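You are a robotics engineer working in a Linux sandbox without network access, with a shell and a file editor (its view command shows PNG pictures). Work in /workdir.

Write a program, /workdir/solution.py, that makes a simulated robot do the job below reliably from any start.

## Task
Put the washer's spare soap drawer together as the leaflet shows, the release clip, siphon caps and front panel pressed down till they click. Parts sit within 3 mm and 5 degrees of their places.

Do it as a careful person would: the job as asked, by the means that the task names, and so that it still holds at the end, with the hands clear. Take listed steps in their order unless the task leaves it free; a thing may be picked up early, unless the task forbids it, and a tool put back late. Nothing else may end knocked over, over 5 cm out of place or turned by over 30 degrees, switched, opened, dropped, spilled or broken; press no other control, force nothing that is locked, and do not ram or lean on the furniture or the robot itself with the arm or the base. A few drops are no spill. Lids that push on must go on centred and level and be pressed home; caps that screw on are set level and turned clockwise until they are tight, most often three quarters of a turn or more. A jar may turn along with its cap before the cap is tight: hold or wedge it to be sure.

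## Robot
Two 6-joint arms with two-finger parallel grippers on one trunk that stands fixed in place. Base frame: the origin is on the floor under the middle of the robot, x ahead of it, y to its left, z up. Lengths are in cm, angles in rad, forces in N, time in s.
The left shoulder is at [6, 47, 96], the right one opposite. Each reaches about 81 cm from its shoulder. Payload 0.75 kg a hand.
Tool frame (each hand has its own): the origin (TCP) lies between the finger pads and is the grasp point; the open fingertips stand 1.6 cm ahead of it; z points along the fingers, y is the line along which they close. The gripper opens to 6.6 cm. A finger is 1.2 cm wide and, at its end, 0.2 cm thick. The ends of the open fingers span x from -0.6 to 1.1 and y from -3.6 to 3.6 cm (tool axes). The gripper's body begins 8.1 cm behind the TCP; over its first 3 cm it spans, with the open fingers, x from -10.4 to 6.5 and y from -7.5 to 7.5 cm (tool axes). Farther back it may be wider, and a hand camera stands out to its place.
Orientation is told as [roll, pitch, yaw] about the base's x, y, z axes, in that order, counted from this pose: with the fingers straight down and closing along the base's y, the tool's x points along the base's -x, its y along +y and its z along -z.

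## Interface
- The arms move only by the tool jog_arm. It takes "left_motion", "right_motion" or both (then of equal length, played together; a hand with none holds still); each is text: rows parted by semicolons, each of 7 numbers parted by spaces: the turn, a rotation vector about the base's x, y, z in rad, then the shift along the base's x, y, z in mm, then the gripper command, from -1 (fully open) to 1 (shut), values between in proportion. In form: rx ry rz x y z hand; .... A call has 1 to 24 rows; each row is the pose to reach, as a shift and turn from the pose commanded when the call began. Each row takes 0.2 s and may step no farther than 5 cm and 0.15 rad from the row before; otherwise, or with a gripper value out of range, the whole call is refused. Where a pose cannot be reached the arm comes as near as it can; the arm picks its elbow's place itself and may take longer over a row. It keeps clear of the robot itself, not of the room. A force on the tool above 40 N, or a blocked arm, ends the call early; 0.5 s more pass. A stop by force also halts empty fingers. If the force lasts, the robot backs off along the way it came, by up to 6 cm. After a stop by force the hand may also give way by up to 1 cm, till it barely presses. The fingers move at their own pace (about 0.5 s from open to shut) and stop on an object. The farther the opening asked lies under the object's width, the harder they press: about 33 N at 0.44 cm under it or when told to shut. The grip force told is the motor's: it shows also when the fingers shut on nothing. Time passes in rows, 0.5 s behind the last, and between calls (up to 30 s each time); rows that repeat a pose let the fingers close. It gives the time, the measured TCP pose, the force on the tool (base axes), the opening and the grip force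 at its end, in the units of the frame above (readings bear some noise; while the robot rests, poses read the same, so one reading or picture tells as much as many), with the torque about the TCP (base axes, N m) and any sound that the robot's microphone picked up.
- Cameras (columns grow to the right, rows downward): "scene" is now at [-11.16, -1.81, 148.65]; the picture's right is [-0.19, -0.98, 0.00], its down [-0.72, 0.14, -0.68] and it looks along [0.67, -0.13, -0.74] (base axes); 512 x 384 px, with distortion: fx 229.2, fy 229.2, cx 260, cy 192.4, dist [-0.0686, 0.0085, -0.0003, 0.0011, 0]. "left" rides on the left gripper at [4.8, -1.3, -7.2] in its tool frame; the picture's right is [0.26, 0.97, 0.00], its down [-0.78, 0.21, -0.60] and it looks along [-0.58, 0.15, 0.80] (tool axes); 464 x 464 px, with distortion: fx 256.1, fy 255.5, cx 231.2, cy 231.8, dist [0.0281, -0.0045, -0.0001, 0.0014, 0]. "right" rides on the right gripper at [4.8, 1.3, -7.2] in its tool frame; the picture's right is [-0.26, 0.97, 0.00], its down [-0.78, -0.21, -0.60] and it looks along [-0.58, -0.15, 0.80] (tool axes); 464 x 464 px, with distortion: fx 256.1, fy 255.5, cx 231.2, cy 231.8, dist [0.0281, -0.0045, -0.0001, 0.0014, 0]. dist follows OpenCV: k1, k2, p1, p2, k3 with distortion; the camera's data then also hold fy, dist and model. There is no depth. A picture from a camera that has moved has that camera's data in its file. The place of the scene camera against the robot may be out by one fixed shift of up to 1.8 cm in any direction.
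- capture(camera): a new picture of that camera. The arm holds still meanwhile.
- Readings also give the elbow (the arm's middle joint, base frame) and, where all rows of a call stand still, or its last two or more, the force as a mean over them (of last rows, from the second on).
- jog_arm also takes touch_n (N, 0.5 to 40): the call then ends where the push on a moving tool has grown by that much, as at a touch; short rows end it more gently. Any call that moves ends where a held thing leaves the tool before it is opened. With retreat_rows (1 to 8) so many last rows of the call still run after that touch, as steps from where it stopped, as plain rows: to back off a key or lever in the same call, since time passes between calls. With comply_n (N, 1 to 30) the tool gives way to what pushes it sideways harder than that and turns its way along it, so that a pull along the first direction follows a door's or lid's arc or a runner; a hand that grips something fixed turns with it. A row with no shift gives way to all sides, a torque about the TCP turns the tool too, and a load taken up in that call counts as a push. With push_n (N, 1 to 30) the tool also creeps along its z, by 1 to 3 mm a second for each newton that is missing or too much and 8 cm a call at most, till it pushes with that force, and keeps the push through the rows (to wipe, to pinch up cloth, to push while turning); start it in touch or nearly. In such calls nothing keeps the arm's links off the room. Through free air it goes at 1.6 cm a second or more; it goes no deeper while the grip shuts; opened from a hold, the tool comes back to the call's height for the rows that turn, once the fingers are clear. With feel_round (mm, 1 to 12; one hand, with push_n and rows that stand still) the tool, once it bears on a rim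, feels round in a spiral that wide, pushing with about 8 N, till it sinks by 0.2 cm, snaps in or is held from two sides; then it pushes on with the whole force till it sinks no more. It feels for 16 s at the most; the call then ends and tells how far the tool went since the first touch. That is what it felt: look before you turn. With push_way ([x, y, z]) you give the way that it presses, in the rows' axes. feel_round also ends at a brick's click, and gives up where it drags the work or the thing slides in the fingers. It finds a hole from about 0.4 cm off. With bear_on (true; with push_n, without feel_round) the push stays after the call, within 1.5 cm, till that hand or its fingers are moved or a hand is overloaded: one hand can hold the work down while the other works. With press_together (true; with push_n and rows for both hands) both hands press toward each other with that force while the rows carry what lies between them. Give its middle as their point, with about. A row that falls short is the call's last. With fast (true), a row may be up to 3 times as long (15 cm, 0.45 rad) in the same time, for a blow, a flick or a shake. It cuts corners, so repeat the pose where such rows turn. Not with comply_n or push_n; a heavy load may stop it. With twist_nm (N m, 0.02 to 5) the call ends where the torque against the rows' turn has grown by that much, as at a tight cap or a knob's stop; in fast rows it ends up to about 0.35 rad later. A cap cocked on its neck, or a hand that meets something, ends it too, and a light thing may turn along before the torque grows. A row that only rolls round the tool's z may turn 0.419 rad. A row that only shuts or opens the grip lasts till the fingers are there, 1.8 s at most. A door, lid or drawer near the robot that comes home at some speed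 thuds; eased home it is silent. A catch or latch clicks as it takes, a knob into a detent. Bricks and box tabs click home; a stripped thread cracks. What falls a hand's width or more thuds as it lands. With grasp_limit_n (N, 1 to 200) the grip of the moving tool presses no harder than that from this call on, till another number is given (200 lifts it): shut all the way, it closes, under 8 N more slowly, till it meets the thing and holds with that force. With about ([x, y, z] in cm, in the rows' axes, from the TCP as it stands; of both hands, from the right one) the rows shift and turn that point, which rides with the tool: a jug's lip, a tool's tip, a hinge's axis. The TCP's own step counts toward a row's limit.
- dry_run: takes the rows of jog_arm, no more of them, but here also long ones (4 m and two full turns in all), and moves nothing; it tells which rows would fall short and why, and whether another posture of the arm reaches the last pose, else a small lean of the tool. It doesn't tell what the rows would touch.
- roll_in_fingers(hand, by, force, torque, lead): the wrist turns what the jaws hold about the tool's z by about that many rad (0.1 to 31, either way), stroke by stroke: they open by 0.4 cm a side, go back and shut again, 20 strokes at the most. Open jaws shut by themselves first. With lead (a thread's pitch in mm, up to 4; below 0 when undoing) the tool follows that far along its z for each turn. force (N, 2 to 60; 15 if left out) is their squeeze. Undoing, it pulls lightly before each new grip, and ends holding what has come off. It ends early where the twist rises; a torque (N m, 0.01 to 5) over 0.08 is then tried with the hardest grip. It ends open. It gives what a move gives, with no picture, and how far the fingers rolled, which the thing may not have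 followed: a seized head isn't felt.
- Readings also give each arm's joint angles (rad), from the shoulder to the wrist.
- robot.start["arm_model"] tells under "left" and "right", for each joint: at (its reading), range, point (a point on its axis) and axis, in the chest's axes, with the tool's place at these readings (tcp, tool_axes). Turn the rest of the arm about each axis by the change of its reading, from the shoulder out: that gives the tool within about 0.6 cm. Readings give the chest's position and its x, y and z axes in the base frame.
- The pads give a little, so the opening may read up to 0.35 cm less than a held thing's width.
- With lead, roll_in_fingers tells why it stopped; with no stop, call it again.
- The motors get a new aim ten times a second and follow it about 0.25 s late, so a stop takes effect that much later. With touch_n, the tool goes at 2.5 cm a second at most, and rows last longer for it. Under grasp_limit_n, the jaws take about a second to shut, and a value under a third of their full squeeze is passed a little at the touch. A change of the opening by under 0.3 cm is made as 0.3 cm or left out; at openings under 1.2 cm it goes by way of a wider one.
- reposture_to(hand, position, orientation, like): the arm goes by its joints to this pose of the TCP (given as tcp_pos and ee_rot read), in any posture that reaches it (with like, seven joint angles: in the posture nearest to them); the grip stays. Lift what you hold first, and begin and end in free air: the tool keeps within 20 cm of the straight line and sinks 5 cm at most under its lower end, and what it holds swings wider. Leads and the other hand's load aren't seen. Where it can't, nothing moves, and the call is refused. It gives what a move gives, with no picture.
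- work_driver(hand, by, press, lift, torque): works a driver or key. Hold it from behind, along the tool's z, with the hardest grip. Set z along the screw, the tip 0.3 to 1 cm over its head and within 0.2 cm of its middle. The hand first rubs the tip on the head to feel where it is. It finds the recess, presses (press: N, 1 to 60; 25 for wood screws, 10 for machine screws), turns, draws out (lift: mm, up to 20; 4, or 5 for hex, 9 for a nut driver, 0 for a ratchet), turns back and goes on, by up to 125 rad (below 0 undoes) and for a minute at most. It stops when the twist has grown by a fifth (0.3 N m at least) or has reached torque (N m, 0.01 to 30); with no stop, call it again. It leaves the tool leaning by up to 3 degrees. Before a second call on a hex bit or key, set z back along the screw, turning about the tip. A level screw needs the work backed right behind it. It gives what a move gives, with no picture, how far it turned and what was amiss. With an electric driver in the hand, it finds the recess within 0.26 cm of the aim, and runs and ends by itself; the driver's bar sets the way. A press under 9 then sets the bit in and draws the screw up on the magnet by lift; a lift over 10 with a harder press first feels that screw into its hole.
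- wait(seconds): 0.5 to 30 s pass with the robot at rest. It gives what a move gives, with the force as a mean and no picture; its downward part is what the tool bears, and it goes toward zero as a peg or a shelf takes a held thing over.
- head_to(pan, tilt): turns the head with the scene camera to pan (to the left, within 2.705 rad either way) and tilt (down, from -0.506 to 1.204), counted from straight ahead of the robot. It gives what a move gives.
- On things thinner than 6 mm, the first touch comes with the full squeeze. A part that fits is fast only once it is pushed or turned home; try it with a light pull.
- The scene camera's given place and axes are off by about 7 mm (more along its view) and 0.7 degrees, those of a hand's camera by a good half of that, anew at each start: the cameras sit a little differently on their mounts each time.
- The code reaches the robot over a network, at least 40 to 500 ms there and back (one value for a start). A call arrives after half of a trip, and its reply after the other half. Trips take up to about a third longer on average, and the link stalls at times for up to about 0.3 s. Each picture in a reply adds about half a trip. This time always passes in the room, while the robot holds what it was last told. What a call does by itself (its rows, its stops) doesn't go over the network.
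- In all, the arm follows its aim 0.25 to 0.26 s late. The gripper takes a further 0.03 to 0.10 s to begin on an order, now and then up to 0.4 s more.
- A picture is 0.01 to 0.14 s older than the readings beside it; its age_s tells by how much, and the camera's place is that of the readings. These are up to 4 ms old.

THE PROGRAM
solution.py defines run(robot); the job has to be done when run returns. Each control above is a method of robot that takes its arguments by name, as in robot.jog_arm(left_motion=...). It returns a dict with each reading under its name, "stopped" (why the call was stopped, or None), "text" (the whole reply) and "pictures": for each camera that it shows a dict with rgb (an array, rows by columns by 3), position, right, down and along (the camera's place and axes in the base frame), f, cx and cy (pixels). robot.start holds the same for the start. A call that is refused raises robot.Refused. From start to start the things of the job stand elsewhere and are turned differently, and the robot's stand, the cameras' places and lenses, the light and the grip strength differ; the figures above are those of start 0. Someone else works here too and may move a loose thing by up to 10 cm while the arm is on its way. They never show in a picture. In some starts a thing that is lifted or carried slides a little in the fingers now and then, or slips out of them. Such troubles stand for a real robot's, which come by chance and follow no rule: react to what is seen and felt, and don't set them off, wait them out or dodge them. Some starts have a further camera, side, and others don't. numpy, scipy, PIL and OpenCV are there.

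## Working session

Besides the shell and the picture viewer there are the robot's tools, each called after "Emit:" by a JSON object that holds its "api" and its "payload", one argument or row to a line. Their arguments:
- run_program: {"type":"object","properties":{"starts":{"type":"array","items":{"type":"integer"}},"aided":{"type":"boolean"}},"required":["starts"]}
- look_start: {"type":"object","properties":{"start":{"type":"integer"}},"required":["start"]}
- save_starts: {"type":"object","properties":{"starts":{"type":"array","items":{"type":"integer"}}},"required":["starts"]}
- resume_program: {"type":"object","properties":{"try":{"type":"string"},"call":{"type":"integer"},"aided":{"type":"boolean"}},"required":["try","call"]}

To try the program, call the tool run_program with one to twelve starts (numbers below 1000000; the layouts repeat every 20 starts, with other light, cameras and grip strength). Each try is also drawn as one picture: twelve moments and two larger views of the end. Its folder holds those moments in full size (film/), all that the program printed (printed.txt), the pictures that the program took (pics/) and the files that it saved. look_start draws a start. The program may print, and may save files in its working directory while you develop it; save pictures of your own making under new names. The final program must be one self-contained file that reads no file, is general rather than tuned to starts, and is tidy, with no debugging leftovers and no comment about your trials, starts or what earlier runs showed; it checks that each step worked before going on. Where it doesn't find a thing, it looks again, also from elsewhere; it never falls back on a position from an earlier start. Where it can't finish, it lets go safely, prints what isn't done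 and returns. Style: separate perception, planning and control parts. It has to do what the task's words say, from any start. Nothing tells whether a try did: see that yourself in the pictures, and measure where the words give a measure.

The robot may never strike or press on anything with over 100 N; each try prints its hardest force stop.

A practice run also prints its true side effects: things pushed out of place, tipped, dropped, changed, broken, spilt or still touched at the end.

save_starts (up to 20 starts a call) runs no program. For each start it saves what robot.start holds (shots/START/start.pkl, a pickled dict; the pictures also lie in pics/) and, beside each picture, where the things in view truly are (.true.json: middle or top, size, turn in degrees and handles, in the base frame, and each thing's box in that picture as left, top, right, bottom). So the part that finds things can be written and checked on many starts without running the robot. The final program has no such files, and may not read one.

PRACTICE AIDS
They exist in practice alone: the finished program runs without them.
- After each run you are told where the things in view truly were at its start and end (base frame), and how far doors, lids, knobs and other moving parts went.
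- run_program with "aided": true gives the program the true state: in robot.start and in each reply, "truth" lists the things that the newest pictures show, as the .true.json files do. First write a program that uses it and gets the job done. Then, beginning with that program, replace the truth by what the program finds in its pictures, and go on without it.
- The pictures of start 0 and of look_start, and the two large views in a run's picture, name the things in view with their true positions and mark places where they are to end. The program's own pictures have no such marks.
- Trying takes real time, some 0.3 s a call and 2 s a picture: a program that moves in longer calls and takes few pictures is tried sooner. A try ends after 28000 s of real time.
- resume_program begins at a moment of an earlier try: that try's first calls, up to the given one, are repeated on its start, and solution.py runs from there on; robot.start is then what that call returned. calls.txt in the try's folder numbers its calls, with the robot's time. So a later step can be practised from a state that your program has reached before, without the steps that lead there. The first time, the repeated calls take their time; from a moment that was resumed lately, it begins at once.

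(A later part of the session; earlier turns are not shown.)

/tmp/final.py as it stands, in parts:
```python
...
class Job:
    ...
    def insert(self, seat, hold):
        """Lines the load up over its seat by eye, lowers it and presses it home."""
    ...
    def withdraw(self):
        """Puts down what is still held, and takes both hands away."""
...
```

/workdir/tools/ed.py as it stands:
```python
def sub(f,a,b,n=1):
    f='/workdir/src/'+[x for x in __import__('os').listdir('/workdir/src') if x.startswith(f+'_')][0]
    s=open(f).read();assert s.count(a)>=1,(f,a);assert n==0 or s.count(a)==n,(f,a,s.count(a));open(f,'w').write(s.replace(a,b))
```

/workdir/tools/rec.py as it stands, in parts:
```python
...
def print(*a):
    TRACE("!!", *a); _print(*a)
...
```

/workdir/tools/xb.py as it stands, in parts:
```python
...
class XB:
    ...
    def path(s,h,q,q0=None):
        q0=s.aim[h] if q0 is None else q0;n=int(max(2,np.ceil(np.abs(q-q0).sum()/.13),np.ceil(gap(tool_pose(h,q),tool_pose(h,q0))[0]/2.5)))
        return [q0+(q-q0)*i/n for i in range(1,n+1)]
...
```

```bash
cd /workdir; sed -n 301,600p src/i_plan.py
```

```text
                return 0.7 * hold.drop + (1.5 - palm) + 3 * tight + (1.0 if hold.drop and seat.kind.clicks else 0)
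    return np.inf


def seat_effort(model, seat, tools, own_costs, home):
    """How ill these poses of the tool suit an arm for putting a part in at `home`."""
    telling = home[..., :3, :3] @ seat.kind.telling
    blind = np.sum(tools[..., :3, 1] * telling, axis=-1) * model.mount[1, 3] < 0
    pressing = 0.08 * seat.kind.clicks * np.eye(6)[1]
    cost = 2.2 * tilt(tools) ** 2 + own_costs + 0.7 * blind + 1.5 * strain(model.angles(tools) + pressing)
    return np.where(np.isfinite(strain(model.angles(shifted(tools, (seat.guided + 2.5) * Z)))), cost, np.inf)


def parking_places(world, thing, rests, keep_out=None):
    """Poses on bare table at which a part may be set down, and their costs."""
    spots = np.array(list(itertools.product(np.arange(26, 62, 2.5), np.arange(-35, 40, 2.5))))
    poses, costs = [], []
    for rest in rests:
        round_foot = thing.kind.stands_round(rest)
        for yaw in np.radians(range(0, 1 if round_foot else 360, 15)):
            laid = turn(Z * yaw) @ rest
            foot = spots[:, None] + carry(laid, box_skin(thing.kind.shape.span, 3.0))[:, :2]
            room = world.room(foot, [thing]).min(axis=1)
            if keep_out is not None:
                room = np.minimum(room, keep_out(foot).min(axis=1))
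            cost = 0.08 * excess(5 - room) ** 2 + 0.012 * np.linalg.norm(spots - thing.middle[:2], axis=1)
            left = room > 1.5
            for _ in range(30 if round_foot else 10):
                if left.any():
                    best = np.flatnonzero(left)[np.argmin(cost[left])]
                    left &= np.linalg.norm(spots - spots[best], axis=1) > (3 if round_foot else 6)
                    poses.append(shifted(laid, (*spots[best], world.table)))
                    costs.append(cost[best])
    return poses, costs


class Transfer:
    """Finds the cheapest chain of holds that takes a part to a seat or, without one, to bare
    table outside keep_out. grip: the side and the grasp with which the part is held already.
    Holds are checked against the things only when a chain uses them."""

    def __init__(self, world, models, thing, seat=None, keep_out=None, grip=None):
        self.world, self.models, self.thing, self.seat = world, models, thing, seat
        kind = thing.kind
        self.grasps = [grip[1]] if grip else grasps_of(kind)
        lying = [rest for rest in kind.rests[1:] if rest[2, 2] > thing.pose[2, 2] - 0.3]
        parks, costs = parking_places(world, thing, kind.rests[:1] + lying, keep_out)
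        self.poses = [thing.pose] + ([world.home(seat)] if seat else []) + parks
        self.place_cost = np.r_[np.zeros(len(self.poses) - len(parks)), costs]
        self.goals = [1] if seat else list(range(1, len(self.poses)))
        self.regrasp = REGRASP + excess(thing.set_downs - 2)
        self.mistrust = np.array([sum(1.3 * np.exp(-2 * np.sum((grasp.pose - failed.grasp.pose) ** 2))
                                      for failed in thing.failed_holds if failed.side == side)
                                  for side in SIDES for grasp in self.grasps])
        table = [self._list_holds(node) for node in range(len(self.poses))]
        self.checked = {}
        if grip:
            table[0], self.checked[0] = [(0, SIDES.index(grip[0]), 0, 0, 0)], None
        table = np.concatenate(table)
        self.node, self.side, self.twin, self.grasp = table[:, :4].T.astype(int)
        self.cost, self.carrier = table[:, 4], self.side * len(self.grasps) + self.grasp

    def _list_holds(self, node):
        """Rows of node, side, twin, grasp and cost: the holds at one pose that an arm reaches."""
        kind, at_seat = self.thing.kind, node == 1 and self.seat is not None
        offsets = np.array([grasp.pose for grasp in self.grasps])
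        tools = self.poses[node] @ kind.twins[:, None] @ offsets
        slant = np.abs(tools[..., 2, 1])
        lowest = (tools[..., 2, :3] @ HAND_CORNERS.T).min(axis=-1) + tools[..., 2, 3] - self.world.table
        level = slant < 0.15 + (slant.min() if node == 0 else 0)
        twin, grasp = np.nonzero((tilt(tools) < 1.15) & (lowest > 0.15) & level)
        tools, own = tools[twin, grasp], np.array([grasp.cost for grasp in self.grasps])[grasp]
        rows = []
        for number, side in enumerate(SIDES):
            model = self.models[side]
            if at_seat:
                cost = seat_effort(model, self.seat, tools, own, self.poses[node])
            else:
                cost = table_strain(model, tools) + 0.8 * tilt(tools) ** 2 + 0.4 * own
            rows.append(np.c_[0 * twin + node, 0 * twin + number, twin, grasp, cost][np.isfinite(cost)])
        return np.concatenate(rows)

    def _check(self, entry):
        world, node = self.world, self.node[entry]
        hold = Hold(SIDES[self.side[entry]], self.grasps[self.grasp[entry]], self.poses[node],
                    self.thing.kind.twins[self.twin[entry]])
        if node == 1 and self.seat:
            self.cost[entry] += room_at_seat(world.clearance_without(self.thing), world.table, hold, self.seat)
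        else:
            self.cost[entry] += room_on_table(world, self.thing, hold)
        self.checked[entry] = hold

    def _cheapest(self):
        """The entries of the cheapest chain as far as is known, and its cost."""
        to_go = np.full(len(self.poses), np.inf)
        to_go[self.goals] = self.place_cost[self.goals]
        layers = []
        for _ in range(4):
            placing = self.cost + to_go[self.node]
            carrying = np.full(2 * len(self.grasps), np.inf)
            np.minimum.at(carrying, self.carrier, placing)
            taking = self.cost + (carrying + self.mistrust)[self.carrier]
            layers.append((placing, taking))
            to_go = np.full(len(self.poses), np.inf)
            np.minimum.at(to_go, self.node, taking + self.regrasp + self.place_cost[self.node])
            to_go[:2] = np.inf
        totals = [np.min(taking[self.node == 0], initial=np.inf) for _, taking in layers]
        chain, node = [], 0
        for placing, taking in layers[np.argmin(totals)::-1] if np.isfinite(min(totals)) else []:
            chain.append(np.argmin(np.where(self.node == node, taking, np.inf)))
            chain.append(np.argmin(np.where(self.carrier == self.carrier[chain[-1]], placing, np.inf)))
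            node = self.node[chain[-1]]
        return chain, min(totals)

    def plan(self):
        """The holds, by turns for taking and for placing, and their whole cost."""
        for _ in range(1500):
            chain, cost = self._cheapest()
            unchecked = [entry for entry in chain if entry not in self.checked]
            if not unchecked:
                return [self.checked[entry] for entry in chain], cost
            for entry in unchecked:
                self._check(entry)
        return [], np.inf


def room_wanted(world, models, part):
    """For a part that is hemmed in: where the hand would be if what hinders it were away."""
    neighbours = [other for other in world.loose if other is not part]
    for away in (neighbours, neighbours + world.drawer):
        holds, _ = Transfer(world.without(away), models, part).plan()
        if holds:
            return holds[0].hand
    drag = plan_drag(world.without(neighbours), models, part)
    return drag.hold.hand if drag else None


def choose_press(world, models, part):
    """The side and the tool's pose for pressing a part down with the shut fingers, where it
    stands highest. None if no hand gets there."""
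    turns = np.arange(0, 2 * np.pi, np.pi / 8)
    eulers = [(azimuth, np.pi - lean, roll) for azimuth in turns for lean in np.arange(0, 1.1, 0.15) for roll in turns]
    axes = np.array([frame(axes=matrix) for matrix in Rotation.from_euler("ZYZ", eulers).as_matrix()]) @ frame(-TIP)
    options = []
    for rank, point in enumerate(carry(part.pose, part.kind.presses)):
        tools = shifted(axes, point)
        for side, model in models.items():
            cost = 3 * tilt(tools) ** 2 + table_strain(model, tools) + 0.3 * rank - 5 * point[2]
            options += [(cost[index], side, tools[index]) for index in np.flatnonzero(np.isfinite(cost))]
    for _, side, tool in sorted(options, key=lambda option: option[0]):
        hand = carry(tool, hand_points(0))
        if world.clearance(hand + 0.5 * Z, most=1) > 0.1 and world.clearance(hand[:len(PALM)]) > 1:
            return side, tool
    return None


# ======================================================================================
# Planning: sliding things over the table to where the hands reach them
# ======================================================================================

OUT_OF_REACH = 30.0


@functools.lru_cache(maxsize=None)
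def seat_options(seat):
    """The tool's poses, in the body's frame, that leave the hand room at a seat, and their costs."""
    solids = [(BODY.shape, frame())] + [(earlier.kind.shape, earlier.pose) for earlier in SEATS[:SEATS.index(seat)]]
    holds = [Hold(None, grasp, seat.pose, twin) for twin in seat.kind.twins[::1 + len(seat.kind.twins) // 16]
             for grasp in grasps_of(seat.kind)]
    holds = [hold for hold in holds if tilt(hold.tool) < 1.15 and abs(hold.tool[2, 1]) < 0.15]
    clearance = functools.partial(clearance_among, solids)
    costs = np.array([hold.grasp.cost + room_at_seat(clearance, 0, hold, seat) for hold in holds])
    return np.array([hold.tool for hold in holds])[np.isfinite(costs)], costs[np.isfinite(costs)]


def stance_cost(models, poses, seats):
    """For each pose of the body, the cost of the best holds at these seats."""
    total = 0
    for seat in seats:
        tools, costs = seat_options(seat)
        each = [seat_effort(model, seat, poses[:, None] @ tools, costs, poses[:, None]) for model in models.values()]
        total = total + np.minimum(np.min(each, axis=(0, 2)), OUT_OF_REACH)
    return total


class Slide:
    """A move of a thing over the table: its poses on the way, the things that are in its way
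    and the hold on it."""

    def __init__(self, world, thing, goal):
        self.world, self.thing, self.hold = world, thing, None
        self.poses = [between(thing.pose, goal, share) for share in np.linspace(0, 1, 7)]
        self.blockers = [other for other in [world.body] + world.loose if other is not thing and self._blocks(other)]

    def distance(self, points):
        return np.min([footprint_distance(self.thing.kind.shape, pose, points) for pose in self.poses], axis=0)

    def _blocks(self, other):
        outline = carry(other.pose, other.kind.skin)[:, :2]
        at_first = footprint_distance(self.thing.kind.shape, self.poses[0], outline).min()
        return self.distance(outline).min() < min(1.8, at_first - 0.1)

    def is_possible(self):
        """Whether it keeps to bare table, and only loose parts are in its way."""
        outlines = [carry(pose, self.thing.kind.skin) for pose in self.poses]
        if self.thing is self.world.body:
            outlines.append(carry(self.poses[-1] @ SEATS[-1].pose, PANEL.skin))
        rooms = [self.world.ground.room(outline).min() for outline in outlines]
        return min(rooms) > min(1.5, rooms[0] - 0.1) and self.world.body not in self.blockers

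    def choose_hold(self, models, grasps):
        """Finds the best hold for the whole way; returns its cost."""
        world, thing = self.world, self.thing
        moving = self.blockers + (world.drawer if thing is world.body else [thing])
        tools = np.array(self.poses)[:, None] @ np.array([grasp.pose for grasp in grasps])
        options = []
        for side, model in models.items():
            cost = table_strain(model, tools).max(axis=0) + 0.8 * tilt(tools[0]) ** 2
            cost += [0.4 * grasp.cost for grasp in grasps]
            options += [(cost[index], side, index) for index in np.flatnonzero(np.isfinite(cost))]
        for cost, side, index in sorted(options)[:60]:
            self.hold = Hold(side, grasps[index], self.poses[0], frame())
            if np.isfinite(room_on_table(world, thing, self.hold)):
                hands = np.concatenate([carry(tool, hand_points(self.hold.opening)) for tool in tools[2::2, index]])
                if world.clearance(hands, moving) > 0.6:
                    return cost
        return np.inf


def plan_slide(world, models, keep_free=None):
    """The slide of the body that pays best for the seats still to be filled, or None.
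    keep_free: points that it has to get clear of."""
    start, seats = world.body.pose, [seat for seat in SEATS if not world.occupant(seat)]
    best, best_cost = None, stance_cost(models, start[None], seats)[0] + (keep_free is not None) * OUT_OF_REACH / 2
    if best_cost < 3 + len(seats):
        return None
    yaws, xs, ys = np.meshgrid(np.radians(range(-72, 73, 12)), *[np.arange(-12, 13, 1.5)] * 2, indexing="ij")
    poses = np.array([turn(Z * (heading(start[:3, 0]) + yaw), (*(start[:2, 3] + (x, y)), world.table))
                      for yaw, x, y in zip(yaws.flat, xs.flat, ys.flat)])
    costs = np.reshape([stance_cost(models, some, seats) for some in np.split(poses, len(yaws))], yaws.shape)
    near_miss = ndimage.maximum_filter(costs, footprint=[[(0, 1, 0), (1, 1, 1), (0, 1, 0)]])
    distances, angles = np.hypot(xs, ys), np.abs(yaws)
    costs += 0.15 * (near_miss - costs) + 2 + 0.15 * distances + angles + 2.0 * ((distances > 4.6) | (angles > 0.45))
    costs = costs.ravel()
    for index in np.argsort(costs):
        if costs[index] >= best_cost:
            break
        if keep_free is not None and BODY.shape.clearance(carry(inverse(poses[index]), keep_free), 2) < 1.5:
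            continue
        slide = Slide(world, world.body, poses[index])
        cost = costs[index] + (REGRASP + 0.5) * len(slide.blockers)
        if cost < best_cost and slide.is_possible():
            cost += 0.5 * slide.choose_hold(models, grasps_of(BODY))
            if cost < best_cost:
                best, best_cost = slide, cost
    return best


def rough_grasps(world, part):
    """Level pinches across a part from all round, however its faces lie. They do for dragging it."""
    shape, grasps = part.kind.shape, []
    length = max(np.diag(np.ptp(shape.span, axis=1)), key=lambda axis: np.linalg.norm(part.pose[:2, :3] @ axis))
    points = [shape.middle + share * length for share in (-0.3, -0.15, 0, 0.15, 0.3)]
    points += [pinch[0] for pinch in part.kind.pinches]
    eulers = list(itertools.product(np.radians(range(0, 360, 12)), np.pi - np.radians((0, 25, 40, 50, 60)), (0, np.pi)))
    for axes, point in itertools.product(Rotation.from_euler("ZYZ", eulers).as_matrix(), points):
        tool = frame(carry(part.pose, point) + 0.15 * Z - axes @ PINCH, axes)
        if world.headroom(carry(tool, HAND_CORNERS)) > 0.25:
            grasp = inverse(part.pose) @ tool
            if shape.clearance(carry(grasp, hand_points(WIDEST)), 1) > 0.3:
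                askew = 1 - np.abs(grasp[:3, 1]).max()
                grasps.append(Grasp(grasp, WIDEST - 2.4, 0.5 * np.linalg.norm(point - shape.middle) + 6 * askew))
    return grasps


def plan_drag(world, models, part):
    """A slide that brings a part which no proper grasp gets at towards the robot's middle, or None."""
    grasps, inwards = rough_grasps(world, part), heading((35, 0, 0) - part.middle)
    slides = [Slide(world, part, shifted(part.pose, carry(turn(Z * (inwards + bend)), length * X)))
              for length in (7, 4) for bend in (0, 0.5, -0.5, 1, -1)]
    for slide in sorted(slides, key=lambda slide: len(slide.blockers)) if grasps else []:
        if slide.is_possible() and np.isfinite(slide.choose_hold(models, grasps)):
            return slide
    return None
```

```bash
cd /workdir; cat > /tmp/e2.py <<'E'
import sys;sys.path.insert(0,'/workdir/tools')
from ed import sub
sub('i','''        self.table = 74.0
''','''        self.table = 74.0       # a desk's usual height, till the calibration has measured it
''')
sub('k','''        print(f"Stopping: {trouble}.")
    job.withdraw()
''','''        print(f"Stopping: {trouble}.")
    finally:
        job.withdraw()
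''')
E
python3 /tmp/e2.py; python3 tools/final.py /workdir/solution.py; python3 -m pyflakes solution.py 2>&1 | head; tail -22 solution.py; cp -r src src_031; cp solution.py /workdir/v/final_031.py; md5sum solution.py; ls runs | sed 's/.*start//' | sort -n | uniq | tail -5
```

```text
2365 lines; over 120: 0 over 130: 0
python3.13: No module named pyflakes
                height = (self.arm.pose @ self.held)[2, 3] - self.world.table
                self.arm.lower(shifted(self.arm.pose, -height * Z), PINCH)
                self.let_go(self.grip.loose)
        for arm in sorted(self.arms.values(), key=lambda arm: arm is not self.arm):
            with contextlib.suppress(Setback, Stopped):
                self.park(arm)


def run(robot):
    job = Job(robot)
    try:
        job.survey()
        for seat in SEATS:
            job.fill(seat)
        for seat in job.inspect():
            job.fill(seat)
    except (Setback, Stopped) as trouble:
        print(f"Stopping: {trouble}.")
    finally:
        job.withdraw()
    unfinished = [seat.name for seat in SEATS if not job.world.is_filled(seat)]
    print(f"Not done, or not made sure of: {', '.join(unfinished)}." if unfinished else "The drawer is put together.")
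087369953298670f89db34681ac1ae7c  solution.py
208
209
210
211
212
```

Emit:
{"api": "run_program", "payload": {
  "starts": [213,214,215,216,217,218,219,220,221,222]
}}

```text
start 213: the program ran to its end; ended at 916 s after 399 calls; force stops 0; side effects: none; picture: runs/032_start213/film.png
truly, at the start (base frame, cm): soap drawer body middle [50.1, 3.1, 76.4], turned -92.0 degrees; softener insert middle [25.4, 9.7, 75.9], turned 173.0 degrees; bleach insert middle [36.4, -12.7, 75.9], turned -97.0 degrees; liquid detergent gate middle [44.9, 21.1, 76.8], turned -15.0 degrees; siphon cap middle [44.0, -12.6, 76.4], turned -14.0 degrees; siphon cap middle [50.9, -12.5, 76.4], turned -11.0 degrees; release clip middle [56.8, -12.3, 75.1], turned 127.0 degrees; drawer front panel middle [32.5, 4.0, 77.6], turned -83.0 degrees; almond nougat box middle [35.0, 35.0, 75.3], turned -88.0 degrees
truly, at the end (base frame, cm): soap drawer body middle [49.7, 3.0, 76.4], turned -92.0 degrees; softener insert middle [44.9, 1.8, 76.9], turned -92.0 degrees; bleach insert middle [43.5, -2.8, 76.9], turned -92.0 degrees; liquid detergent gate middle [53.3, 7.5, 77.2], turned 88.0 degrees; siphon cap middle [44.7, -2.8, 78.0], turned -1.0 degrees; siphon cap middle [47.2, 1.8, 78.0], turned 2.0 degrees; release clip middle [56.0, 1.5, 77.7], turned 88.0 degrees; drawer front panel middle [38.8, 3.4, 77.7], turned -92.0 degrees; olive soap box middle [34.0, 43.8, 75.7], turned -88.0 degrees; almond nougat box middle [35.0, 35.0, 75.3], turned -88.0 degrees; sewing kit tin middle [48.0, 44.0, 75.2], turned -92.0 degrees; saffron tin middle [49.5, 35.5, 75.2], turned -95.0 degrees; brown parcel carton back bottom flap middle [31.6, 62.5, 75.2],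 turned to 0.0 degrees (shut 90.0, open 0.0); brown parcel carton back wall middle [41.0, 62.5, 75.2], turned to 178.0 degrees (shut 90.0, open 0.0); brown parcel carton back top flap middle [50.4, 62.5, 75.2], turned to 0.0 degrees (shut 90.0, open 0.0)
truly, parts that move: brown parcel carton right top flap turns from 90 (shut) to 0 (open) degrees: -0 at the start, -0 to -0 on the way, -0 at the end; brown parcel carton back wall turns from 90 (shut) to 0 (open) degrees: 178 at the start, 178 to 178 on the way, 178 at the end; brown parcel carton back top flap turns from 90 (shut) to 0 (open) degrees: 0 at the start, 0 to 0 on the way, 0 at the end; brown parcel carton back bottom flap turns from 90 (shut) to 0 (open) degrees: 0 at the start, 0 to 0 on the way, 0 at the end; brown parcel carton right wall turns from 90 (shut) to 0 (open) degrees: 2 at the start, 2 to 2 on the way, 2 at the end; brown parcel carton right bottom flap turns from 90 (shut) to 0 (open) degrees: -0 at the start, -0 to -0 on the way, -0 at the end
The drawer is put together.

start 214: the program ran to its end; ended at 662 s after 336 calls; force stops 0; side effects: none; picture: runs/032_start214/film.png
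truly, at the start (base frame, cm): soap drawer body middle [48.3, -0.2, 76.4], turned -104.0 degrees; softener insert middle [30.8, 19.0, 75.9], turned -96.0 degrees; bleach insert middle [35.2, -18.2, 75.9], turned -43.0 degrees; liquid detergent gate middle [61.0, 16.8, 76.8], turned -126.0 degrees; siphon cap middle [44.4, -17.6, 76.4], turned 22.0 degrees; siphon cap middle [51.7, -21.4, 76.4], turned 11.0 degrees; release clip middle [55.9, -16.9, 75.1], turned 167.0 degrees; drawer front panel middle [30.5, -3.1, 77.6], turned -72.0 degrees; almond nougat box middle [35.0, 30.0, 75.3], turned -88.0 degrees
truly, at the end (base frame, cm): soap drawer body middle [47.7, -0.6, 76.4], turned -103.0 degrees; softener insert middle [42.7, -0.7, 76.9], turned -103.0 degrees; bleach insert middle [40.5, -5.1, 76.9], turned -103.0 degrees; liquid detergent gate middle [52.1, 3.3, 77.2], turned -103.0 degrees; siphon cap middle [41.6, -5.4, 78.0], turned -82.0 degrees; siphon cap middle [45.0, -1.3, 78.0], turned 27.0 degrees; release clip middle [53.6, -3.3, 77.7], turned -103.0 degrees; drawer front panel middle [37.1, 1.9, 77.7], turned -103.0 degrees; olive soap box middle [34.0, 38.8, 75.7], turned -88.0 degrees; almond nougat box middle [35.0, 30.0, 75.3], turned -88.0 degrees; brown parcel carton back bottom flap middle [31.6, 57.5, 75.2], turned to 0.0 degrees (shut 90.0, open 0.0); sewing kit tin middle [48.0, 39.0, 75.2], turned -92.0 degrees; brown parcel carton back wall middle [41.0, 57.5, 75.2], turned to 178.0 degrees (shut 90.0, open 0.0); saffron tin middle [49.5, 30.5, 75.2], turned -95.0 degrees; brown parcel carton back top flap middle [50.4, 57.5, 75.2], turned to 0.0 degrees (shut 90.0, open 0.0)
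truly, parts that move: brown parcel carton right wall turns from 90 (shut) to 0 (open) degrees: 2 at the start, 2 to 2 on the way, 2 at the end; brown parcel carton back wall turns from 90 (shut) to 0 (open) degrees: 178 at the start, 178 to 178 on the way, 178 at the end; brown parcel carton back bottom flap turns from 90 (shut) to 0 (open) degrees: 0 at the start, 0 to 0 on the way, 0 at the end; brown parcel carton back top flap turns from 90 (shut) to 0 (open) degrees: 0 at the start, 0 to 0 on the way, 0 at the end; brown parcel carton right top flap turns from 90 (shut) to 0 (open) degrees: -0 at the start, -0 to -0 on the way, -0 at the end; brown parcel carton right bottom flap turns from 90 (shut) to 0 (open) degrees: -0 at the start, -0 to -0 on the way, -0 at the end
softener insert: the softener insert is no longer there
The drawer is put together.

start 215: the program ran to its end; ended at 944 s after 475 calls; force stops 0; side effects: none; picture: runs/032_start215/film.png
truly, at the start (base frame, cm): soap drawer body middle [50.2, 17.5, 76.4], turned -90.0 degrees; softener insert middle [26.8, 21.4, 75.9], turned 18.0 degrees; bleach insert middle [39.6, -4.8, 75.9], turned 82.0 degrees; liquid detergent gate middle [43.5, 35.5, 76.8], turned -116.0 degrees; siphon cap middle [48.1, 3.7, 76.4], turned -31.0 degrees; siphon cap middle [53.4, 2.2, 74.9], turned -68.0 degrees; release clip middle [60.4, 4.5, 75.1], turned 152.0 degrees; drawer front panel middle [34.4, 12.3, 75.2], turned 87.0 degrees; almond nougat box middle [35.0, 45.0, 75.3], turned -88.0 degrees; saffron tin middle [49.5, 45.5, 75.2], turned -95.0 degrees; soap drawer leaflet middle [75.8, 19.8, 87.3], turned -92.0 degrees; olive soap box middle [34.0, 53.8, 75.7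], turned -88.0 degrees
truly, at the end (base frame, cm): soap drawer body middle [50.2, 23.1, 76.4], turned -91.0 degrees; softener insert middle [45.3, 21.9, 76.9], turned -91.0 degrees; bleach insert middle [44.1, 17.2, 76.9], turned -91.0 degrees; liquid detergent gate middle [53.6, 27.8, 77.2], turned 89.0 degrees; siphon cap middle [47.7, 21.9, 78.0], turned -32.0 degrees; siphon cap middle [45.2, 17.2, 78.0], turned -10.0 degrees; release clip middle [56.5, 21.8, 77.7], turned 89.0 degrees; drawer front panel middle [39.3, 23.3, 77.7], turned -91.0 degrees; almond nougat box middle [35.0, 45.0, 75.3], turned -88.0 degrees; olive soap box middle [34.0, 53.8, 75.7], turned -88.0 degrees; saffron tin middle [49.5, 45.5, 75.2], turned -95.0 degrees; sewing kit tin middle [48.0, 54.0, 75.2], turned -92.0 degrees; brown parcel carton right bottom flap middle [32.0, 69.0, 74.5], turned to -0.0 degrees (shut 90.0, open 0.0)
truly, parts that move: brown parcel carton right wall turns from 90 (shut) to 0 (open) degrees: 2 at the start, 2 to 2 on the way, 2 at the end; brown parcel carton right top flap turns from 90 (shut) to 0 (open) degrees: -0 at the start, -0 to -0 on the way, -0 at the end; brown parcel carton right bottom flap turns from 90 (shut) to 0 (open) degrees: -0 at the start, -0 to -0 on the way, -0 at the end; brown parcel carton back wall turns from 90 (shut) to 0 (open) degrees: 178 at the start, 178 to 178 on the way, 178 at the end; brown parcel carton back top flap turns from 90 (shut) to 0 (open) degrees: 0 at the start, 0 to 0 on the way, 0 at the end; brown parcel carton back bottom flap turns from 90 (shut) to 0 (open) degrees: 0 at the start, 0 to 0 on the way, 0 at the end
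front panel: the front panel does not go in
The drawer is put together.

start 216: the program ran to its end; ended at 683 s after 328 calls; force stops 0; side effects: none; picture: runs/032_start216/film.png
truly, at the start (base frame, cm): soap drawer body middle [48.3, 6.8, 76.4], turned -99.0 degrees; softener insert middle [39.8, 25.8, 75.9], turned 17.0 degrees; bleach insert middle [33.2, -12.6, 75.9], turned 120.0 degrees; liquid detergent gate middle [29.6, 27.3, 76.8], turned 48.0 degrees; siphon cap middle [47.0, -8.6, 76.4], turned 16.0 degrees; siphon cap middle [60.2, -15.3, 76.4], turned -8.0 degrees; release clip middle [52.5, -8.3, 75.1], turned -126.0 degrees; drawer front panel middle [28.9, 7.2, 77.6], turned -92.0 degrees; almond nougat box middle [35.0, 35.0, 75.3], turned -88.0 degrees
truly, at the end (base frame, cm): soap drawer body middle [47.8, 6.6, 76.4], turned -99.0 degrees; softener insert middle [42.8, 6.1, 76.9], turned -99.0 degrees; bleach insert middle [40.9, 1.5, 76.9], turned -99.0 degrees; liquid detergent gate middle [51.8, 10.7, 77.2], turned -99.0 degrees; siphon cap middle [42.1, 1.4, 78.0], turned 97.0 degrees; siphon cap middle [45.2, 5.7, 78.0], turned -2.0 degrees; release clip middle [53.9, 4.4, 77.7], turned 82.0 degrees; drawer front panel middle [37.0, 8.2, 77.7], turned -99.0 degrees; olive soap box middle [34.0, 43.8, 75.7], turned -88.0 degrees; almond nougat box middle [35.0, 35.0, 75.3], turned -88.0 degrees; sewing kit tin middle [48.0, 44.0, 75.2], turned -92.0 degrees; saffron tin middle [49.5, 35.5, 75.2], turned -95.0 degrees; brown parcel carton back bottom flap middle [31.6, 62.5, 75.2], turned to 0.0 degrees (shut 90.0, open 0.0); brown parcel carton back wall middle [41.0, 62.5, 75.2], turned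 to 178.0 degrees (shut 90.0, open 0.0); brown parcel carton back top flap middle [50.4, 62.5, 75.2], turned to 0.0 degrees (shut 90.0, open 0.0)
truly, parts that move: brown parcel carton back top flap turns from 90 (shut) to 0 (open) degrees: 0 at the start, 0 to 0 on the way, 0 at the end; brown parcel carton back wall turns from 90 (shut) to 0 (open) degrees: 178 at the start, 178 to 178 on the way, 178 at the end; brown parcel carton right top flap turns from 90 (shut) to 0 (open) degrees: -0 at the start, -0 to -0 on the way, -0 at the end; brown parcel carton right wall turns from 90 (shut) to 0 (open) degrees: 2 at the start, 2 to 2 on the way, 2 at the end; brown parcel carton back bottom flap turns from 90 (shut) to 0 (open) degrees: 0 at the start, 0 to 0 on the way, 0 at the end
The drawer is put together.

start 217: the program ran to its end; ended at 863 s after 448 calls; force stops 0; side effects: none; picture: runs/032_start217/film.png
truly, at the start (base frame, cm): soap drawer body middle [53.3, -4.9, 76.4], turned -93.0 degrees; softener insert middle [34.6, 15.0, 75.9], turned -52.0 degrees; bleach insert middle [39.2, -20.8, 75.9], turned -84.0 degrees; liquid detergent gate middle [54.3, 11.7, 76.8], turned 20.0 degrees; siphon cap middle [50.3, -17.6, 76.4], turned -3.0 degrees; siphon cap middle [48.3, -25.0, 76.4], turned -22.0 degrees; release clip middle [55.3, -20.6, 75.1], turned 105.0 degrees; drawer front panel middle [32.4, -6.8, 75.2], turned 81.0 degrees; almond nougat box middle [35.0, 25.0, 75.3], turned -88.0 degrees; saffron tin middle [49.5, 25.5, 75.2], turned -95.0 degrees; olive soap box middle [34.0, 33.8, 75.7], turned -88.0 degrees; sewing kit tin middle [48.0, 34.0, 75.2], turned -92.0 degrees; soap drawer leaflet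 middle [77.0, 2.2, 87.3], turned -90.0 degrees
truly, at the end (base frame, cm): soap drawer body middle [49.9, -5.3, 76.4], turned -103.0 degrees; softener insert middle [44.9, -5.5, 76.9], turned -103.0 degrees; bleach insert middle [42.7, -9.8, 76.9], turned -103.0 degrees; liquid detergent gate middle [54.3, -1.5, 77.2], turned -103.0 degrees; siphon cap middle [47.2, -6.1, 78.0], turned -2.0 degrees; siphon cap middle [43.8, -10.1, 78.0], turned -3.0 degrees; release clip middle [55.8, -8.1, 77.7], turned 77.0 degrees; drawer front panel middle [39.3, -2.8, 77.7], turned -103.0 degrees; olive soap box middle [34.0, 33.8, 75.7], turned -88.0 degrees; brown parcel carton back bottom flap middle [31.6, 52.5, 75.2], turned to 0.0 degrees (shut 90.0, open 0.0); almond nougat box middle [35.0, 25.0, 75.3], turned -88.0 degrees; brown parcel carton back wall middle [41.0, 52.5, 75.2], turned to 178.0 degrees (shut 90.0, open 0.0); sewing kit tin middle [48.0, 34.0, 75.2], turned -92.0 degrees; saffron tin middle [49.5, 25.5, 75.2], turned -95.0 degrees; brown parcel carton back top flap middle [50.4, 52.5, 75.2], turned to 0.0 degrees (shut 90.0, open 0.0); brown parcel carton front bottom flap middle [31.6, 69.5, 74.2], turned to 0.0 degrees (shut 90.0, open 0.0)
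truly, parts that move: brown parcel carton right top flap turns from 90 (shut) to 0 (open) degrees: -0 at the start, -0 to -0 on the way, -0 at the end; brown parcel carton right wall turns from 90 (shut) to 0 (open) degrees: 2 at the start, 2 to 2 on the way, 2 at the end; brown parcel carton back top flap turns from 90 (shut) to 0 (open) degrees: 0 at the start, 0 to 0 on the way, 0 at the end; brown parcel carton back bottom flap turns from 90 (shut) to 0 (open) degrees: 0 at the start, 0 to 0 on the way, 0 at the end; brown parcel carton back wall turns from 90 (shut) to 0 (open) degrees: 178 at the start, 178 to 178 on the way, 178 at the end; brown parcel carton front bottom flap turns from 90 (shut) to 0 (open) degrees: 0 at the start, 0 to 0 on the way, 0 at the end; brown parcel carton right bottom flap turns from 90 (shut) to 0 (open) degrees: -0 at the start, -0 to -0 on the way, -0 at the end
The drawer is put together.

start 218: the program ran to its end; ended at 714 s after 366 calls; force stops 0; side effects: none; picture: runs/032_start218/film.png
truly, at the start (base frame, cm): soap drawer body middle [56.7, 0.4, 76.4], turned -100.0 degrees; softener insert middle [45.6, 21.2, 75.9], turned -94.0 degrees; bleach insert middle [39.3, -9.6, 75.9], turned -116.0 degrees; liquid detergent gate middle [57.8, 21.9, 76.8], turned 111.0 degrees; siphon cap middle [46.3, -12.5, 76.4], turned 12.0 degrees; siphon cap middle [47.1, -17.4, 76.4], turned 26.0 degrees; release clip middle [60.7, -17.5, 75.1], turned -96.0 degrees; drawer front panel middle [35.3, 5.5, 75.2], turned 72.0 degrees; almond nougat box middle [40.0, 30.0, 75.3], turned -88.0 degrees
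truly, at the end (base frame, cm): soap drawer body middle [53.4, -0.7, 76.4], turned -123.0 degrees; softener insert middle [48.7, 0.9, 76.9], turned -123.0 degrees; bleach insert middle [45.1, -2.5, 76.9], turned -123.0 degrees; liquid detergent gate middle [58.8, 1.5, 77.2], turned 57.0 degrees; siphon cap middle [46.0, -3.1, 78.0], turned -6.0 degrees; siphon cap middle [50.7, -0.4, 78.0], turned -80.0 degrees; release clip middle [58.0, -5.2, 77.7], turned -122.0 degrees; drawer front panel middle [44.2, 5.2, 77.7], turned -123.0 degrees; olive soap box middle [39.0, 38.8, 75.7], turned -88.0 degrees; almond nougat box middle [40.0, 30.0, 75.3], turned -88.0 degrees; brown parcel carton right bottom flap middle [37.0, 54.0, 74.5], turned to -0.0 degrees (shut 90.0, open 0.0); brown parcel carton back bottom flap middle [36.6, 57.5, 75.2], turned to 0.0 degrees (shut 90.0, open 0.0); sewing kit tin middle [53.0, 39.0, 75.2], turned -92.0 degrees; brown parcel carton back wall middle [46.0, 57.5, 75.2], turned to 178.0 degrees (shut 90.0, open 0.0); saffron tin middle [54.5, 30.5, 75.2], turned -95.0 degrees
truly, parts that move: brown parcel carton right top flap turns from 90 (shut) to 0 (open) degrees: -0 at the start, -0 to -0 on the way, -0 at the end; brown parcel carton back top flap turns from 90 (shut) to 0 (open) degrees: 0 at the start, 0 to 0 on the way, 0 at the end; brown parcel carton right bottom flap turns from 90 (shut) to 0 (open) degrees: -0 at the start, -0 to -0 on the way, -0 at the end; brown parcel carton back wall turns from 90 (shut) to 0 (open) degrees: 178 at the start, 178 to 178 on the way, 178 at the end; brown parcel carton back bottom flap turns from 90 (shut) to 0 (open) degrees: 0 at the start, 0 to 0 on the way, 0 at the end; brown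 parcel carton right wall turns from 90 (shut) to 0 (open) degrees: 2 at the start, 2 to 2 on the way, 2 at the end
The drawer is put together.

start 219: the program ran to its end; ended at 847 s after 401 calls; force stops 0; side effects: none; picture: runs/032_start219/film.png
truly, at the start (base frame, cm): soap drawer body middle [50.2, 6.6, 76.4], turned 0.0 degrees; softener insert middle [33.1, 19.2, 75.9], turned 139.0 degrees; bleach insert middle [34.7, -14.4, 75.9], turned 170.0 degrees; liquid detergent gate middle [47.8, 24.2, 76.8], turned 170.0 degrees; siphon cap middle [43.1, -7.0, 76.4], turned -15.0 degrees; siphon cap middle [46.4, -13.4, 74.9], turned 75.0 degrees; release clip middle [58.5, -14.4, 75.1], turned -120.0 degrees; drawer front panel middle [30.4, 1.4, 75.2], turned 105.0 degrees; almond nougat box middle [35.0, 35.0, 75.3], turned -88.0 degrees; saffron tin middle [49.5, 35.5, 75.2], turned -95.0 degrees; olive soap box middle [34.0, 43.8, 75.7], turned -88.0 degrees; soap drawer leaflet middle [74.9, 14.5, 87.3], turned -85.0 degrees; sewing kit tin middle [48.0, 44.0, 75.2], turned -92.0 degrees
truly, at the end (base frame, cm): soap drawer body middle [49.6, 6.6, 76.4], turned -1.0 degrees; softener insert middle [50.8, 1.9, 76.9], turned -1.0 degrees; bleach insert middle [55.6, 0.6, 76.9], turned -1.0 degrees; liquid detergent gate middle [45.0, 10.0, 77.2], turned -1.0 degrees; siphon cap middle [50.8, 4.2, 78.0], turned 17.0 degrees; siphon cap middle [55.6, 1.8, 78.0], turned -112.0 degrees; release clip middle [51.0, 13.0, 77.7], turned -1.0 degrees; drawer front panel middle [49.4, -4.3, 77.7], turned -1.0 degrees; olive soap box middle [34.0, 43.8, 75.7], turned -88.0 degrees; almond nougat box middle [35.0, 35.0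, 75.3], turned -88.0 degrees; brown parcel carton right bottom flap middle [32.0, 59.0, 74.5], turned to -0.0 degrees (shut 90.0, open 0.0); sewing kit tin middle [48.0, 44.0, 75.2], turned -92.0 degrees; saffron tin middle [49.5, 35.5, 75.2], turned -95.0 degrees; brown parcel carton back bottom flap middle [31.6, 62.5, 75.2], turned to 0.0 degrees (shut 90.0, open 0.0); brown parcel carton right wall middle [41.0, 59.0, 74.5], turned to 2.0 degrees (shut 90.0, open 0.0); brown parcel carton back wall middle [41.0, 62.5, 75.2], turned to 178.0 degrees (shut 90.0, open 0.0)
truly, parts that move: brown parcel carton right wall turns from 90 (shut) to 0 (open) degrees: 2 at the start, 2 to 2 on the way, 2 at the end; brown parcel carton back top flap turns from 90 (shut) to 0 (open) degrees: 0 at the start, 0 to 0 on the way, 0 at the end; brown parcel carton right bottom flap turns from 90 (shut) to 0 (open) degrees: -0 at the start, -0 to -0 on the way, -0 at the end; brown parcel carton back wall turns from 90 (shut) to 0 (open) degrees: 178 at the start, 178 to 178 on the way, 178 at the end; brown parcel carton back bottom flap turns from 90 (shut) to 0 (open) degrees: 0 at the start, 0 to 0 on the way, 0 at the end; brown parcel carton right top flap turns from 90 (shut) to 0 (open) degrees: -0 at the start, -0 to -0 on the way, -0 at the end
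The drawer is put together.

start 220: the program ran to its end; ended at 906 s after 437 calls; force stops 0; side effects: none; picture: runs/032_start220/film.png
truly, at the start (base frame, cm): soap drawer body middle [48.7, 5.2, 76.4], turned -88.0 degrees; softener insert middle [30.8, 21.6, 75.9], turned 63.0 degrees; bleach insert middle [36.9, -14.0, 75.9], turned 108.0 degrees; liquid detergent gate middle [53.0, 20.1, 76.8], turned 124.0 degrees; siphon cap middle [39.1, -6.9, 76.4], turned -20.0 degrees; siphon cap middle [52.9, -10.0, 74.9], turned 0.0 degrees; release clip middle [58.7, -15.0, 75.1], turned -35.0 degrees; drawer front panel middle [30.5, 1.1, 77.6], turned -89.0 degrees; almond nougat box middle [35.0, 35.0, 75.3], turned -88.0 degrees; saffron tin middle [49.5, 35.5, 75.2], turned -95.0 degrees; olive soap box middle [34.0, 43.8, 75.7], turned -88.0 degrees
truly, at the end (base frame, cm): soap drawer body middle [48.7, 5.4, 76.4], turned -87.0 degrees; softener insert middle [44.0, 3.8, 76.9], turned -87.0 degrees; bleach insert middle [43.0, -1.0, 76.9], turned -87.0 degrees; liquid detergent gate middle [51.8, 10.3, 77.2], turned 93.0 degrees; siphon cap middle [46.3, 4.0, 78.0], turned 20.0 degrees; siphon cap middle [44.2, -0.9, 78.0], turned -69.0 degrees; release clip middle [55.2, 4.4, 77.7], turned -87.0 degrees; drawer front panel middle [37.9, 4.8, 77.7], turned -87.0 degrees; olive soap box middle [34.0, 43.8, 75.7], turned -88.0 degrees; almond nougat box middle [35.0, 35.0, 75.3], turned -88.0 degrees; brown parcel carton right bottom flap middle [32.0, 59.0, 74.5], turned to -0.0 degrees (shut 90.0, open 0.0); sewing kit tin middle [48.0, 44.0, 75.2], turned -92.0 degrees; saffron tin middle [49.5, 35.5, 75.2],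 turned -95.0 degrees; brown parcel carton back bottom flap middle [31.6, 62.5, 75.2], turned to 0.0 degrees (shut 90.0, open 0.0); brown parcel carton back wall middle [41.0, 62.5, 75.2], turned to 178.0 degrees (shut 90.0, open 0.0); brown parcel carton back top flap middle [50.4, 62.5, 75.2], turned to 0.0 degrees (shut 90.0, open 0.0)
truly, parts that move: brown parcel carton right bottom flap turns from 90 (shut) to 0 (open) degrees: -0 at the start, -0 to -0 on the way, -0 at the end; brown parcel carton back bottom flap turns from 90 (shut) to 0 (open) degrees: 0 at the start, 0 to 0 on the way, 0 at the end; brown parcel carton right wall turns from 90 (shut) to 0 (open) degrees: 2 at the start, 2 to 2 on the way, 2 at the end; brown parcel carton back wall turns from 90 (shut) to 0 (open) degrees: 178 at the start, 178 to 178 on the way, 178 at the end; brown parcel carton right top flap turns from 90 (shut) to 0 (open) degrees: -0 at the start, -0 to -0 on the way, -0 at the end; brown parcel carton back top flap turns from 90 (shut) to 0 (open) degrees: 0 at the start, 0 to 0 on the way, 0 at the end
The drawer is put together.

start 221: the program ran to its end; ended at 951 s after 474 calls; force stops 0; side effects: none; picture: runs/032_start221/film.png
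truly, at the start (base frame, cm): soap drawer body middle [55.5, 11.8, 76.4], turned 3.0 degrees; softener insert middle [39.9, 22.4, 75.9], turned -43.0 degrees; bleach insert middle [34.4, -12.5, 75.9], turned -84.0 degrees; liquid detergent gate middle [40.5, 8.9, 76.8], turned 106.0 degrees; siphon cap middle [43.0, -11.8, 74.9], turned -105.0 degrees; siphon cap middle [53.6, -14.2, 74.9], turned -100.0 degrees; release clip middle [50.5, -3.2, 75.1], turned 90.0 degrees; drawer front panel middle [31.1, 3.4, 75.2], turned 89.0 degrees; almond nougat box middle [35.0, 35.0, 75.3], turned -88.0 degrees
truly, at the end (base frame, cm): soap drawer body middle [53.4, 14.8, 76.4], turned -8.0 degrees; softener insert middle [54.0, 9.8, 76.9], turned -8.0 degrees; bleach insert middle [58.5, 8.0, 76.9], turned -8.0 degrees; liquid detergent gate middle [49.2, 18.8, 77.2], turned 172.0 degrees; siphon cap middle [54.3, 12.2, 78.0], turned -53.0 degrees; siphon cap middle [58.7, 9.2, 78.0], turned -26.0 degrees; release clip middle [55.6, 20.9, 77.7], turned 171.0 degrees; drawer front panel middle [51.8, 4.0, 77.7], turned -8.0 degrees; olive soap box middle [34.0, 43.8, 75.7], turned -88.0 degrees; almond nougat box middle [35.0, 35.0, 75.3], turned -88.0 degrees; brown parcel carton right bottom flap middle [32.0, 59.0, 74.5], turned to -0.0 degrees (shut 90.0, open 0.0); sewing kit tin middle [48.0, 44.0, 75.2], turned -92.0 degrees; saffron tin middle [49.5, 35.5, 75.2], turned -95.0 degrees; brown parcel carton back bottom flap middle [31.6, 62.5, 75.2], turned to 0.0 degrees (shut 90.0, open 0.0); brown parcel carton right wall middle [41.0, 59.0, 74.5], turned to 2.0 degrees (shut 90.0, open 0.0); brown parcel carton back wall middle [41.0, 62.5, 75.2], turned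 to 178.0 degrees (shut 90.0, open 0.0)
truly, parts that move: brown parcel carton right top flap turns from 90 (shut) to 0 (open) degrees: -0 at the start, -0 to -0 on the way, -0 at the end; brown parcel carton right wall turns from 90 (shut) to 0 (open) degrees: 2 at the start, 2 to 2 on the way, 2 at the end; brown parcel carton back top flap turns from 90 (shut) to 0 (open) degrees: 0 at the start, 0 to 0 on the way, 0 at the end; brown parcel carton back wall turns from 90 (shut) to 0 (open) degrees: 178 at the start, 178 to 178 on the way, 178 at the end; brown parcel carton right bottom flap turns from 90 (shut) to 0 (open) degrees: -0 at the start, -0 to -0 on the way, -0 at the end; brown parcel carton back bottom flap turns from 90 (shut) to 0 (open) degrees: 0 at the start, 0 to 0 on the way, 0 at the end
The drawer is put together.

start 222: the program ran to its end; ended at 637 s after 352 calls; force stops 0; side effects: none; picture: runs/032_start222/film.png
truly, at the start (base frame, cm): soap drawer body middle [48.6, 6.2, 76.4], turned -81.0 degrees; softener insert middle [31.7, 23.1, 75.9], turned 158.0 degrees; bleach insert middle [26.8, -0.8, 75.9], turned 44.0 degrees; liquid detergent gate middle [35.3, -9.5, 76.8], turned 49.0 degrees; siphon cap middle [45.8, -9.5, 74.9], turned -147.0 degrees; siphon cap middle [59.4, -6.7, 76.4], turned 32.0 degrees; release clip middle [54.9, -11.9, 75.1], turned -143.0 degrees; drawer front panel middle [33.5, 6.8, 77.6], turned -90.0 degrees; almond nougat box middle [35.0, 35.0, 75.3], turned -88.0 degrees; saffron tin middle [49.5, 35.5, 75.2], turned -95.0 degrees; olive soap box middle [34.0, 43.8, 75.7], turned -88.0 degrees; soap drawer leaflet middle [74.1, 6.0, 87.3], turned -84.0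 degrees; sewing kit tin middle [48.0, 44.0, 75.2], turned -92.0 degrees
truly, at the end (base frame, cm): soap drawer body middle [48.2, 6.2, 76.4], turned -81.0 degrees; softener insert middle [43.7, 4.1, 76.9], turned -81.0 degrees; bleach insert middle [43.3, -0.6, 76.9], turned -81.0 degrees; liquid detergent gate middle [50.7, 11.4, 77.2], turned 99.0 degrees; siphon cap middle [44.5, -0.4, 78.0], turned -80.0 degrees; siphon cap middle [46.0, 4.5, 78.0], turned 41.0 degrees; release clip middle [54.7, 6.0, 77.7], turned -81.0 degrees; drawer front panel middle [37.5, 4.5, 77.7], turned -80.0 degrees; olive soap box middle [34.0, 43.8, 75.7], turned -88.0 degrees; almond nougat box middle [35.0, 35.0, 75.3], turned -88.0 degrees; brown parcel carton right bottom flap middle [32.0, 59.0, 74.5], turned to -0.0 degrees (shut 90.0, open 0.0); sewing kit tin middle [48.0, 44.0, 75.2], turned -92.0 degrees; saffron tin middle [49.5, 35.5, 75.2], turned -95.0 degrees; brown parcel carton back bottom flap middle [31.6, 62.5, 75.2], turned to 0.0 degrees (shut 90.0, open 0.0); brown parcel carton back wall middle [41.0, 62.5, 75.2], turned to 178.0 degrees (shut 90.0, open 0.0); brown parcel carton back top flap middle [50.4, 62.5, 75.2], turned to 0.0 degrees (shut 90.0, open 0.0)
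truly, parts that move: brown parcel carton right top flap turns from 90 (shut) to 0 (open) degrees: -0 at the start, -0 to -0 on the way, -0 at the end; brown parcel carton right wall turns from 90 (shut) to 0 (open) degrees: 2 at the start, 2 to 2 on the way, 2 at the end; brown parcel carton back top flap turns from 90 (shut) to 0 (open) degrees: 0 at the start, 0 to 0 on the way, 0 at the end; brown parcel carton right bottom flap turns from 90 (shut) to 0 (open) degrees: -0 at the start, -0 to -0 on the way, -0 at the end; brown parcel carton back wall turns from 90 (shut) to 0 (open) degrees: 178 at the start, 178 to 178 on the way, 178 at the end; brown parcel carton back bottom flap turns from 90 (shut) to 0 (open) degrees: 0 at the start, 0 to 0 on the way, 0 at the end
The drawer is put together.
```

```bash
cd /workdir; ls runs/032_start215 runs/032_start215/film; cat > /tmp/end.py <<'E'
import numpy as np
H=[(1.3,-4.8,76.9),(6,-6,76.9),(-4.7,3.35,77.2),None,None,(1.3,6.35,77.7),(0,-10.9,77.7)];CAPS=[(1.3,-2.45,78),(6,-4.84,78)]
T='''213 49.7 3.0 76.4 -92  44.9 1.8 76.9 -92  43.5 -2.8 76.9 -92  53.3 7.5 77.2 88  44.7 -2.8 78 0  47.2 1.8 78 0  56.0 1.5 77.7 88  38.8 3.4 77.7 -92
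214 47.7 -0.6 76.4 -103  42.7 -0.7 76.9 -103  40.5 -5.1 76.9 -103  52.1 3.3 77.2 -103  41.6 -5.4 78 0  45.0 -1.3 78 0  53.6 -3.3 77.7 -103  37.1 1.9 77.7 -103
215 50.2 23.1 76.4 -91  45.3 21.9 76.9 -91  44.1 17.2 76.9 -91  53.6 27.8 77.2 89  47.7 21.9 78 0  45.2 17.2 78 0  56.5 21.8 77.7 89  39.3 23.3 77.7 -91
216 47.8 6.6 76.4 -99  42.8 6.1 76.9 -99  40.9 1.5 76.9 -99  51.8 10.7 77.2 -99  42.1 1.4 78 0  45.2 5.7 78 0  53.9 4.4 77.7 82  37.0 8.2 77.7 -99
217 49.9 -5.3 76.4 -103  44.9 -5.5 76.9 -103  42.7 -9.8 76.9 -103  54.3 -1.5 77.2 -103  47.2 -6.1 78 0  43.8 -10.1 78 0  55.8 -8.1 77.7 77  39.3 -2.8 77.7 -103
218 53.4 -0.7 76.4 -123  48.7 0.9 76.9 -123  45.1 -2.5 76.9 -123  58.8 1.5 77.2 57  46.0 -3.1 78 0  50.7 -0.4 78 0  58.0 -5.2 77.7 -122  44.2 5.2 77.7 -123
219 49.6 6.6 76.4 -1  50.8 1.9 76.9 -1  55.6 0.6 76.9 -1  45.0 10.0 77.2 -1  50.8 4.2 78 0  55.6 1.8 78 0  51.0 13.0 77.7 -1  49.4 -4.3 77.7 -1
220 48.7 5.4 76.4 -87  44.0 3.8 76.9 -87  43.0 -1.0 76.9 -87  51.8 10.3 77.2 93  46.3 4.0 78 0  44.2 -0.9 78 0  55.2 4.4 77.7 -87  37.9 4.8 77.7 -87
221 53.4 14.8 76.4 -8  54.0 9.8 76.9 -8  58.5 8.0 76.9 -8  49.2 18.8 77.2 172  54.3 12.2 78 0  58.7 9.2 78 0  55.6 20.9 77.7 171  51.8 4.0 77.7 -8
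222 48.2 6.2 76.4 -81  43.7 4.1 76.9 -81  43.3 -0.6 76.9 -81  50.7 11.4 77.2 99  44.5 -0.4 78 0  46.0 4.5 78 0  54.7 6.0 77.7 -81  37.5 4.5 77.7 -80'''
import sys
if len(sys.argv)>1:T=open(sys.argv[1]).read().strip()
for l in T.split('\n'):
    v=np.array(l.split(),float);b,*P=v[1:].reshape(-1,4);a=np.radians(b[3]);R=np.array([[np.cos(a),np.sin(a),0],[-np.sin(a),np.cos(a),0],[0,0,1]])
    e=[min(np.linalg.norm(R@(p[:3]-(*b[:2],0))-h) for h in ([h] if h else CAPS)) for p,h in zip(P,H)]
    y=[abs((p[3]-b[3]+m/2)%m-m/2) for p,m in zip(P,(360,360,180,0,0,180,360)) if m]
    print(int(v[0]),'worst mm %.1f'%(10*max(e)),'worst deg',max(y))
E
python3 /tmp/end.py
```

```text
runs/032_start215:
calls.txt
film
film.png
pics
printed.txt
solution.py

runs/032_start215/film:
00_0s.png
01_30s.png
02_69s.png
03_100s.png
04_135s.png
05_224s.png
06_293s.png
07_404s.png
08_500s.png
09_626s.png
10_859s.png
11_944s.png
213 worst mm 1.2 worst deg 0.0
214 worst mm 1.1 worst deg 0.0
215 worst mm 1.1 worst deg 0.0
216 worst mm 1.2 worst deg 1.0
217 worst mm 1.1 worst deg 0.0
218 worst mm 0.9 worst deg 1.0
219 worst mm 1.7 worst deg 0.0
220 worst mm 1.0 worst deg 0.0
221 worst mm 0.8 worst deg 1.0
222 worst mm 1.6 worst deg 1.0
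```

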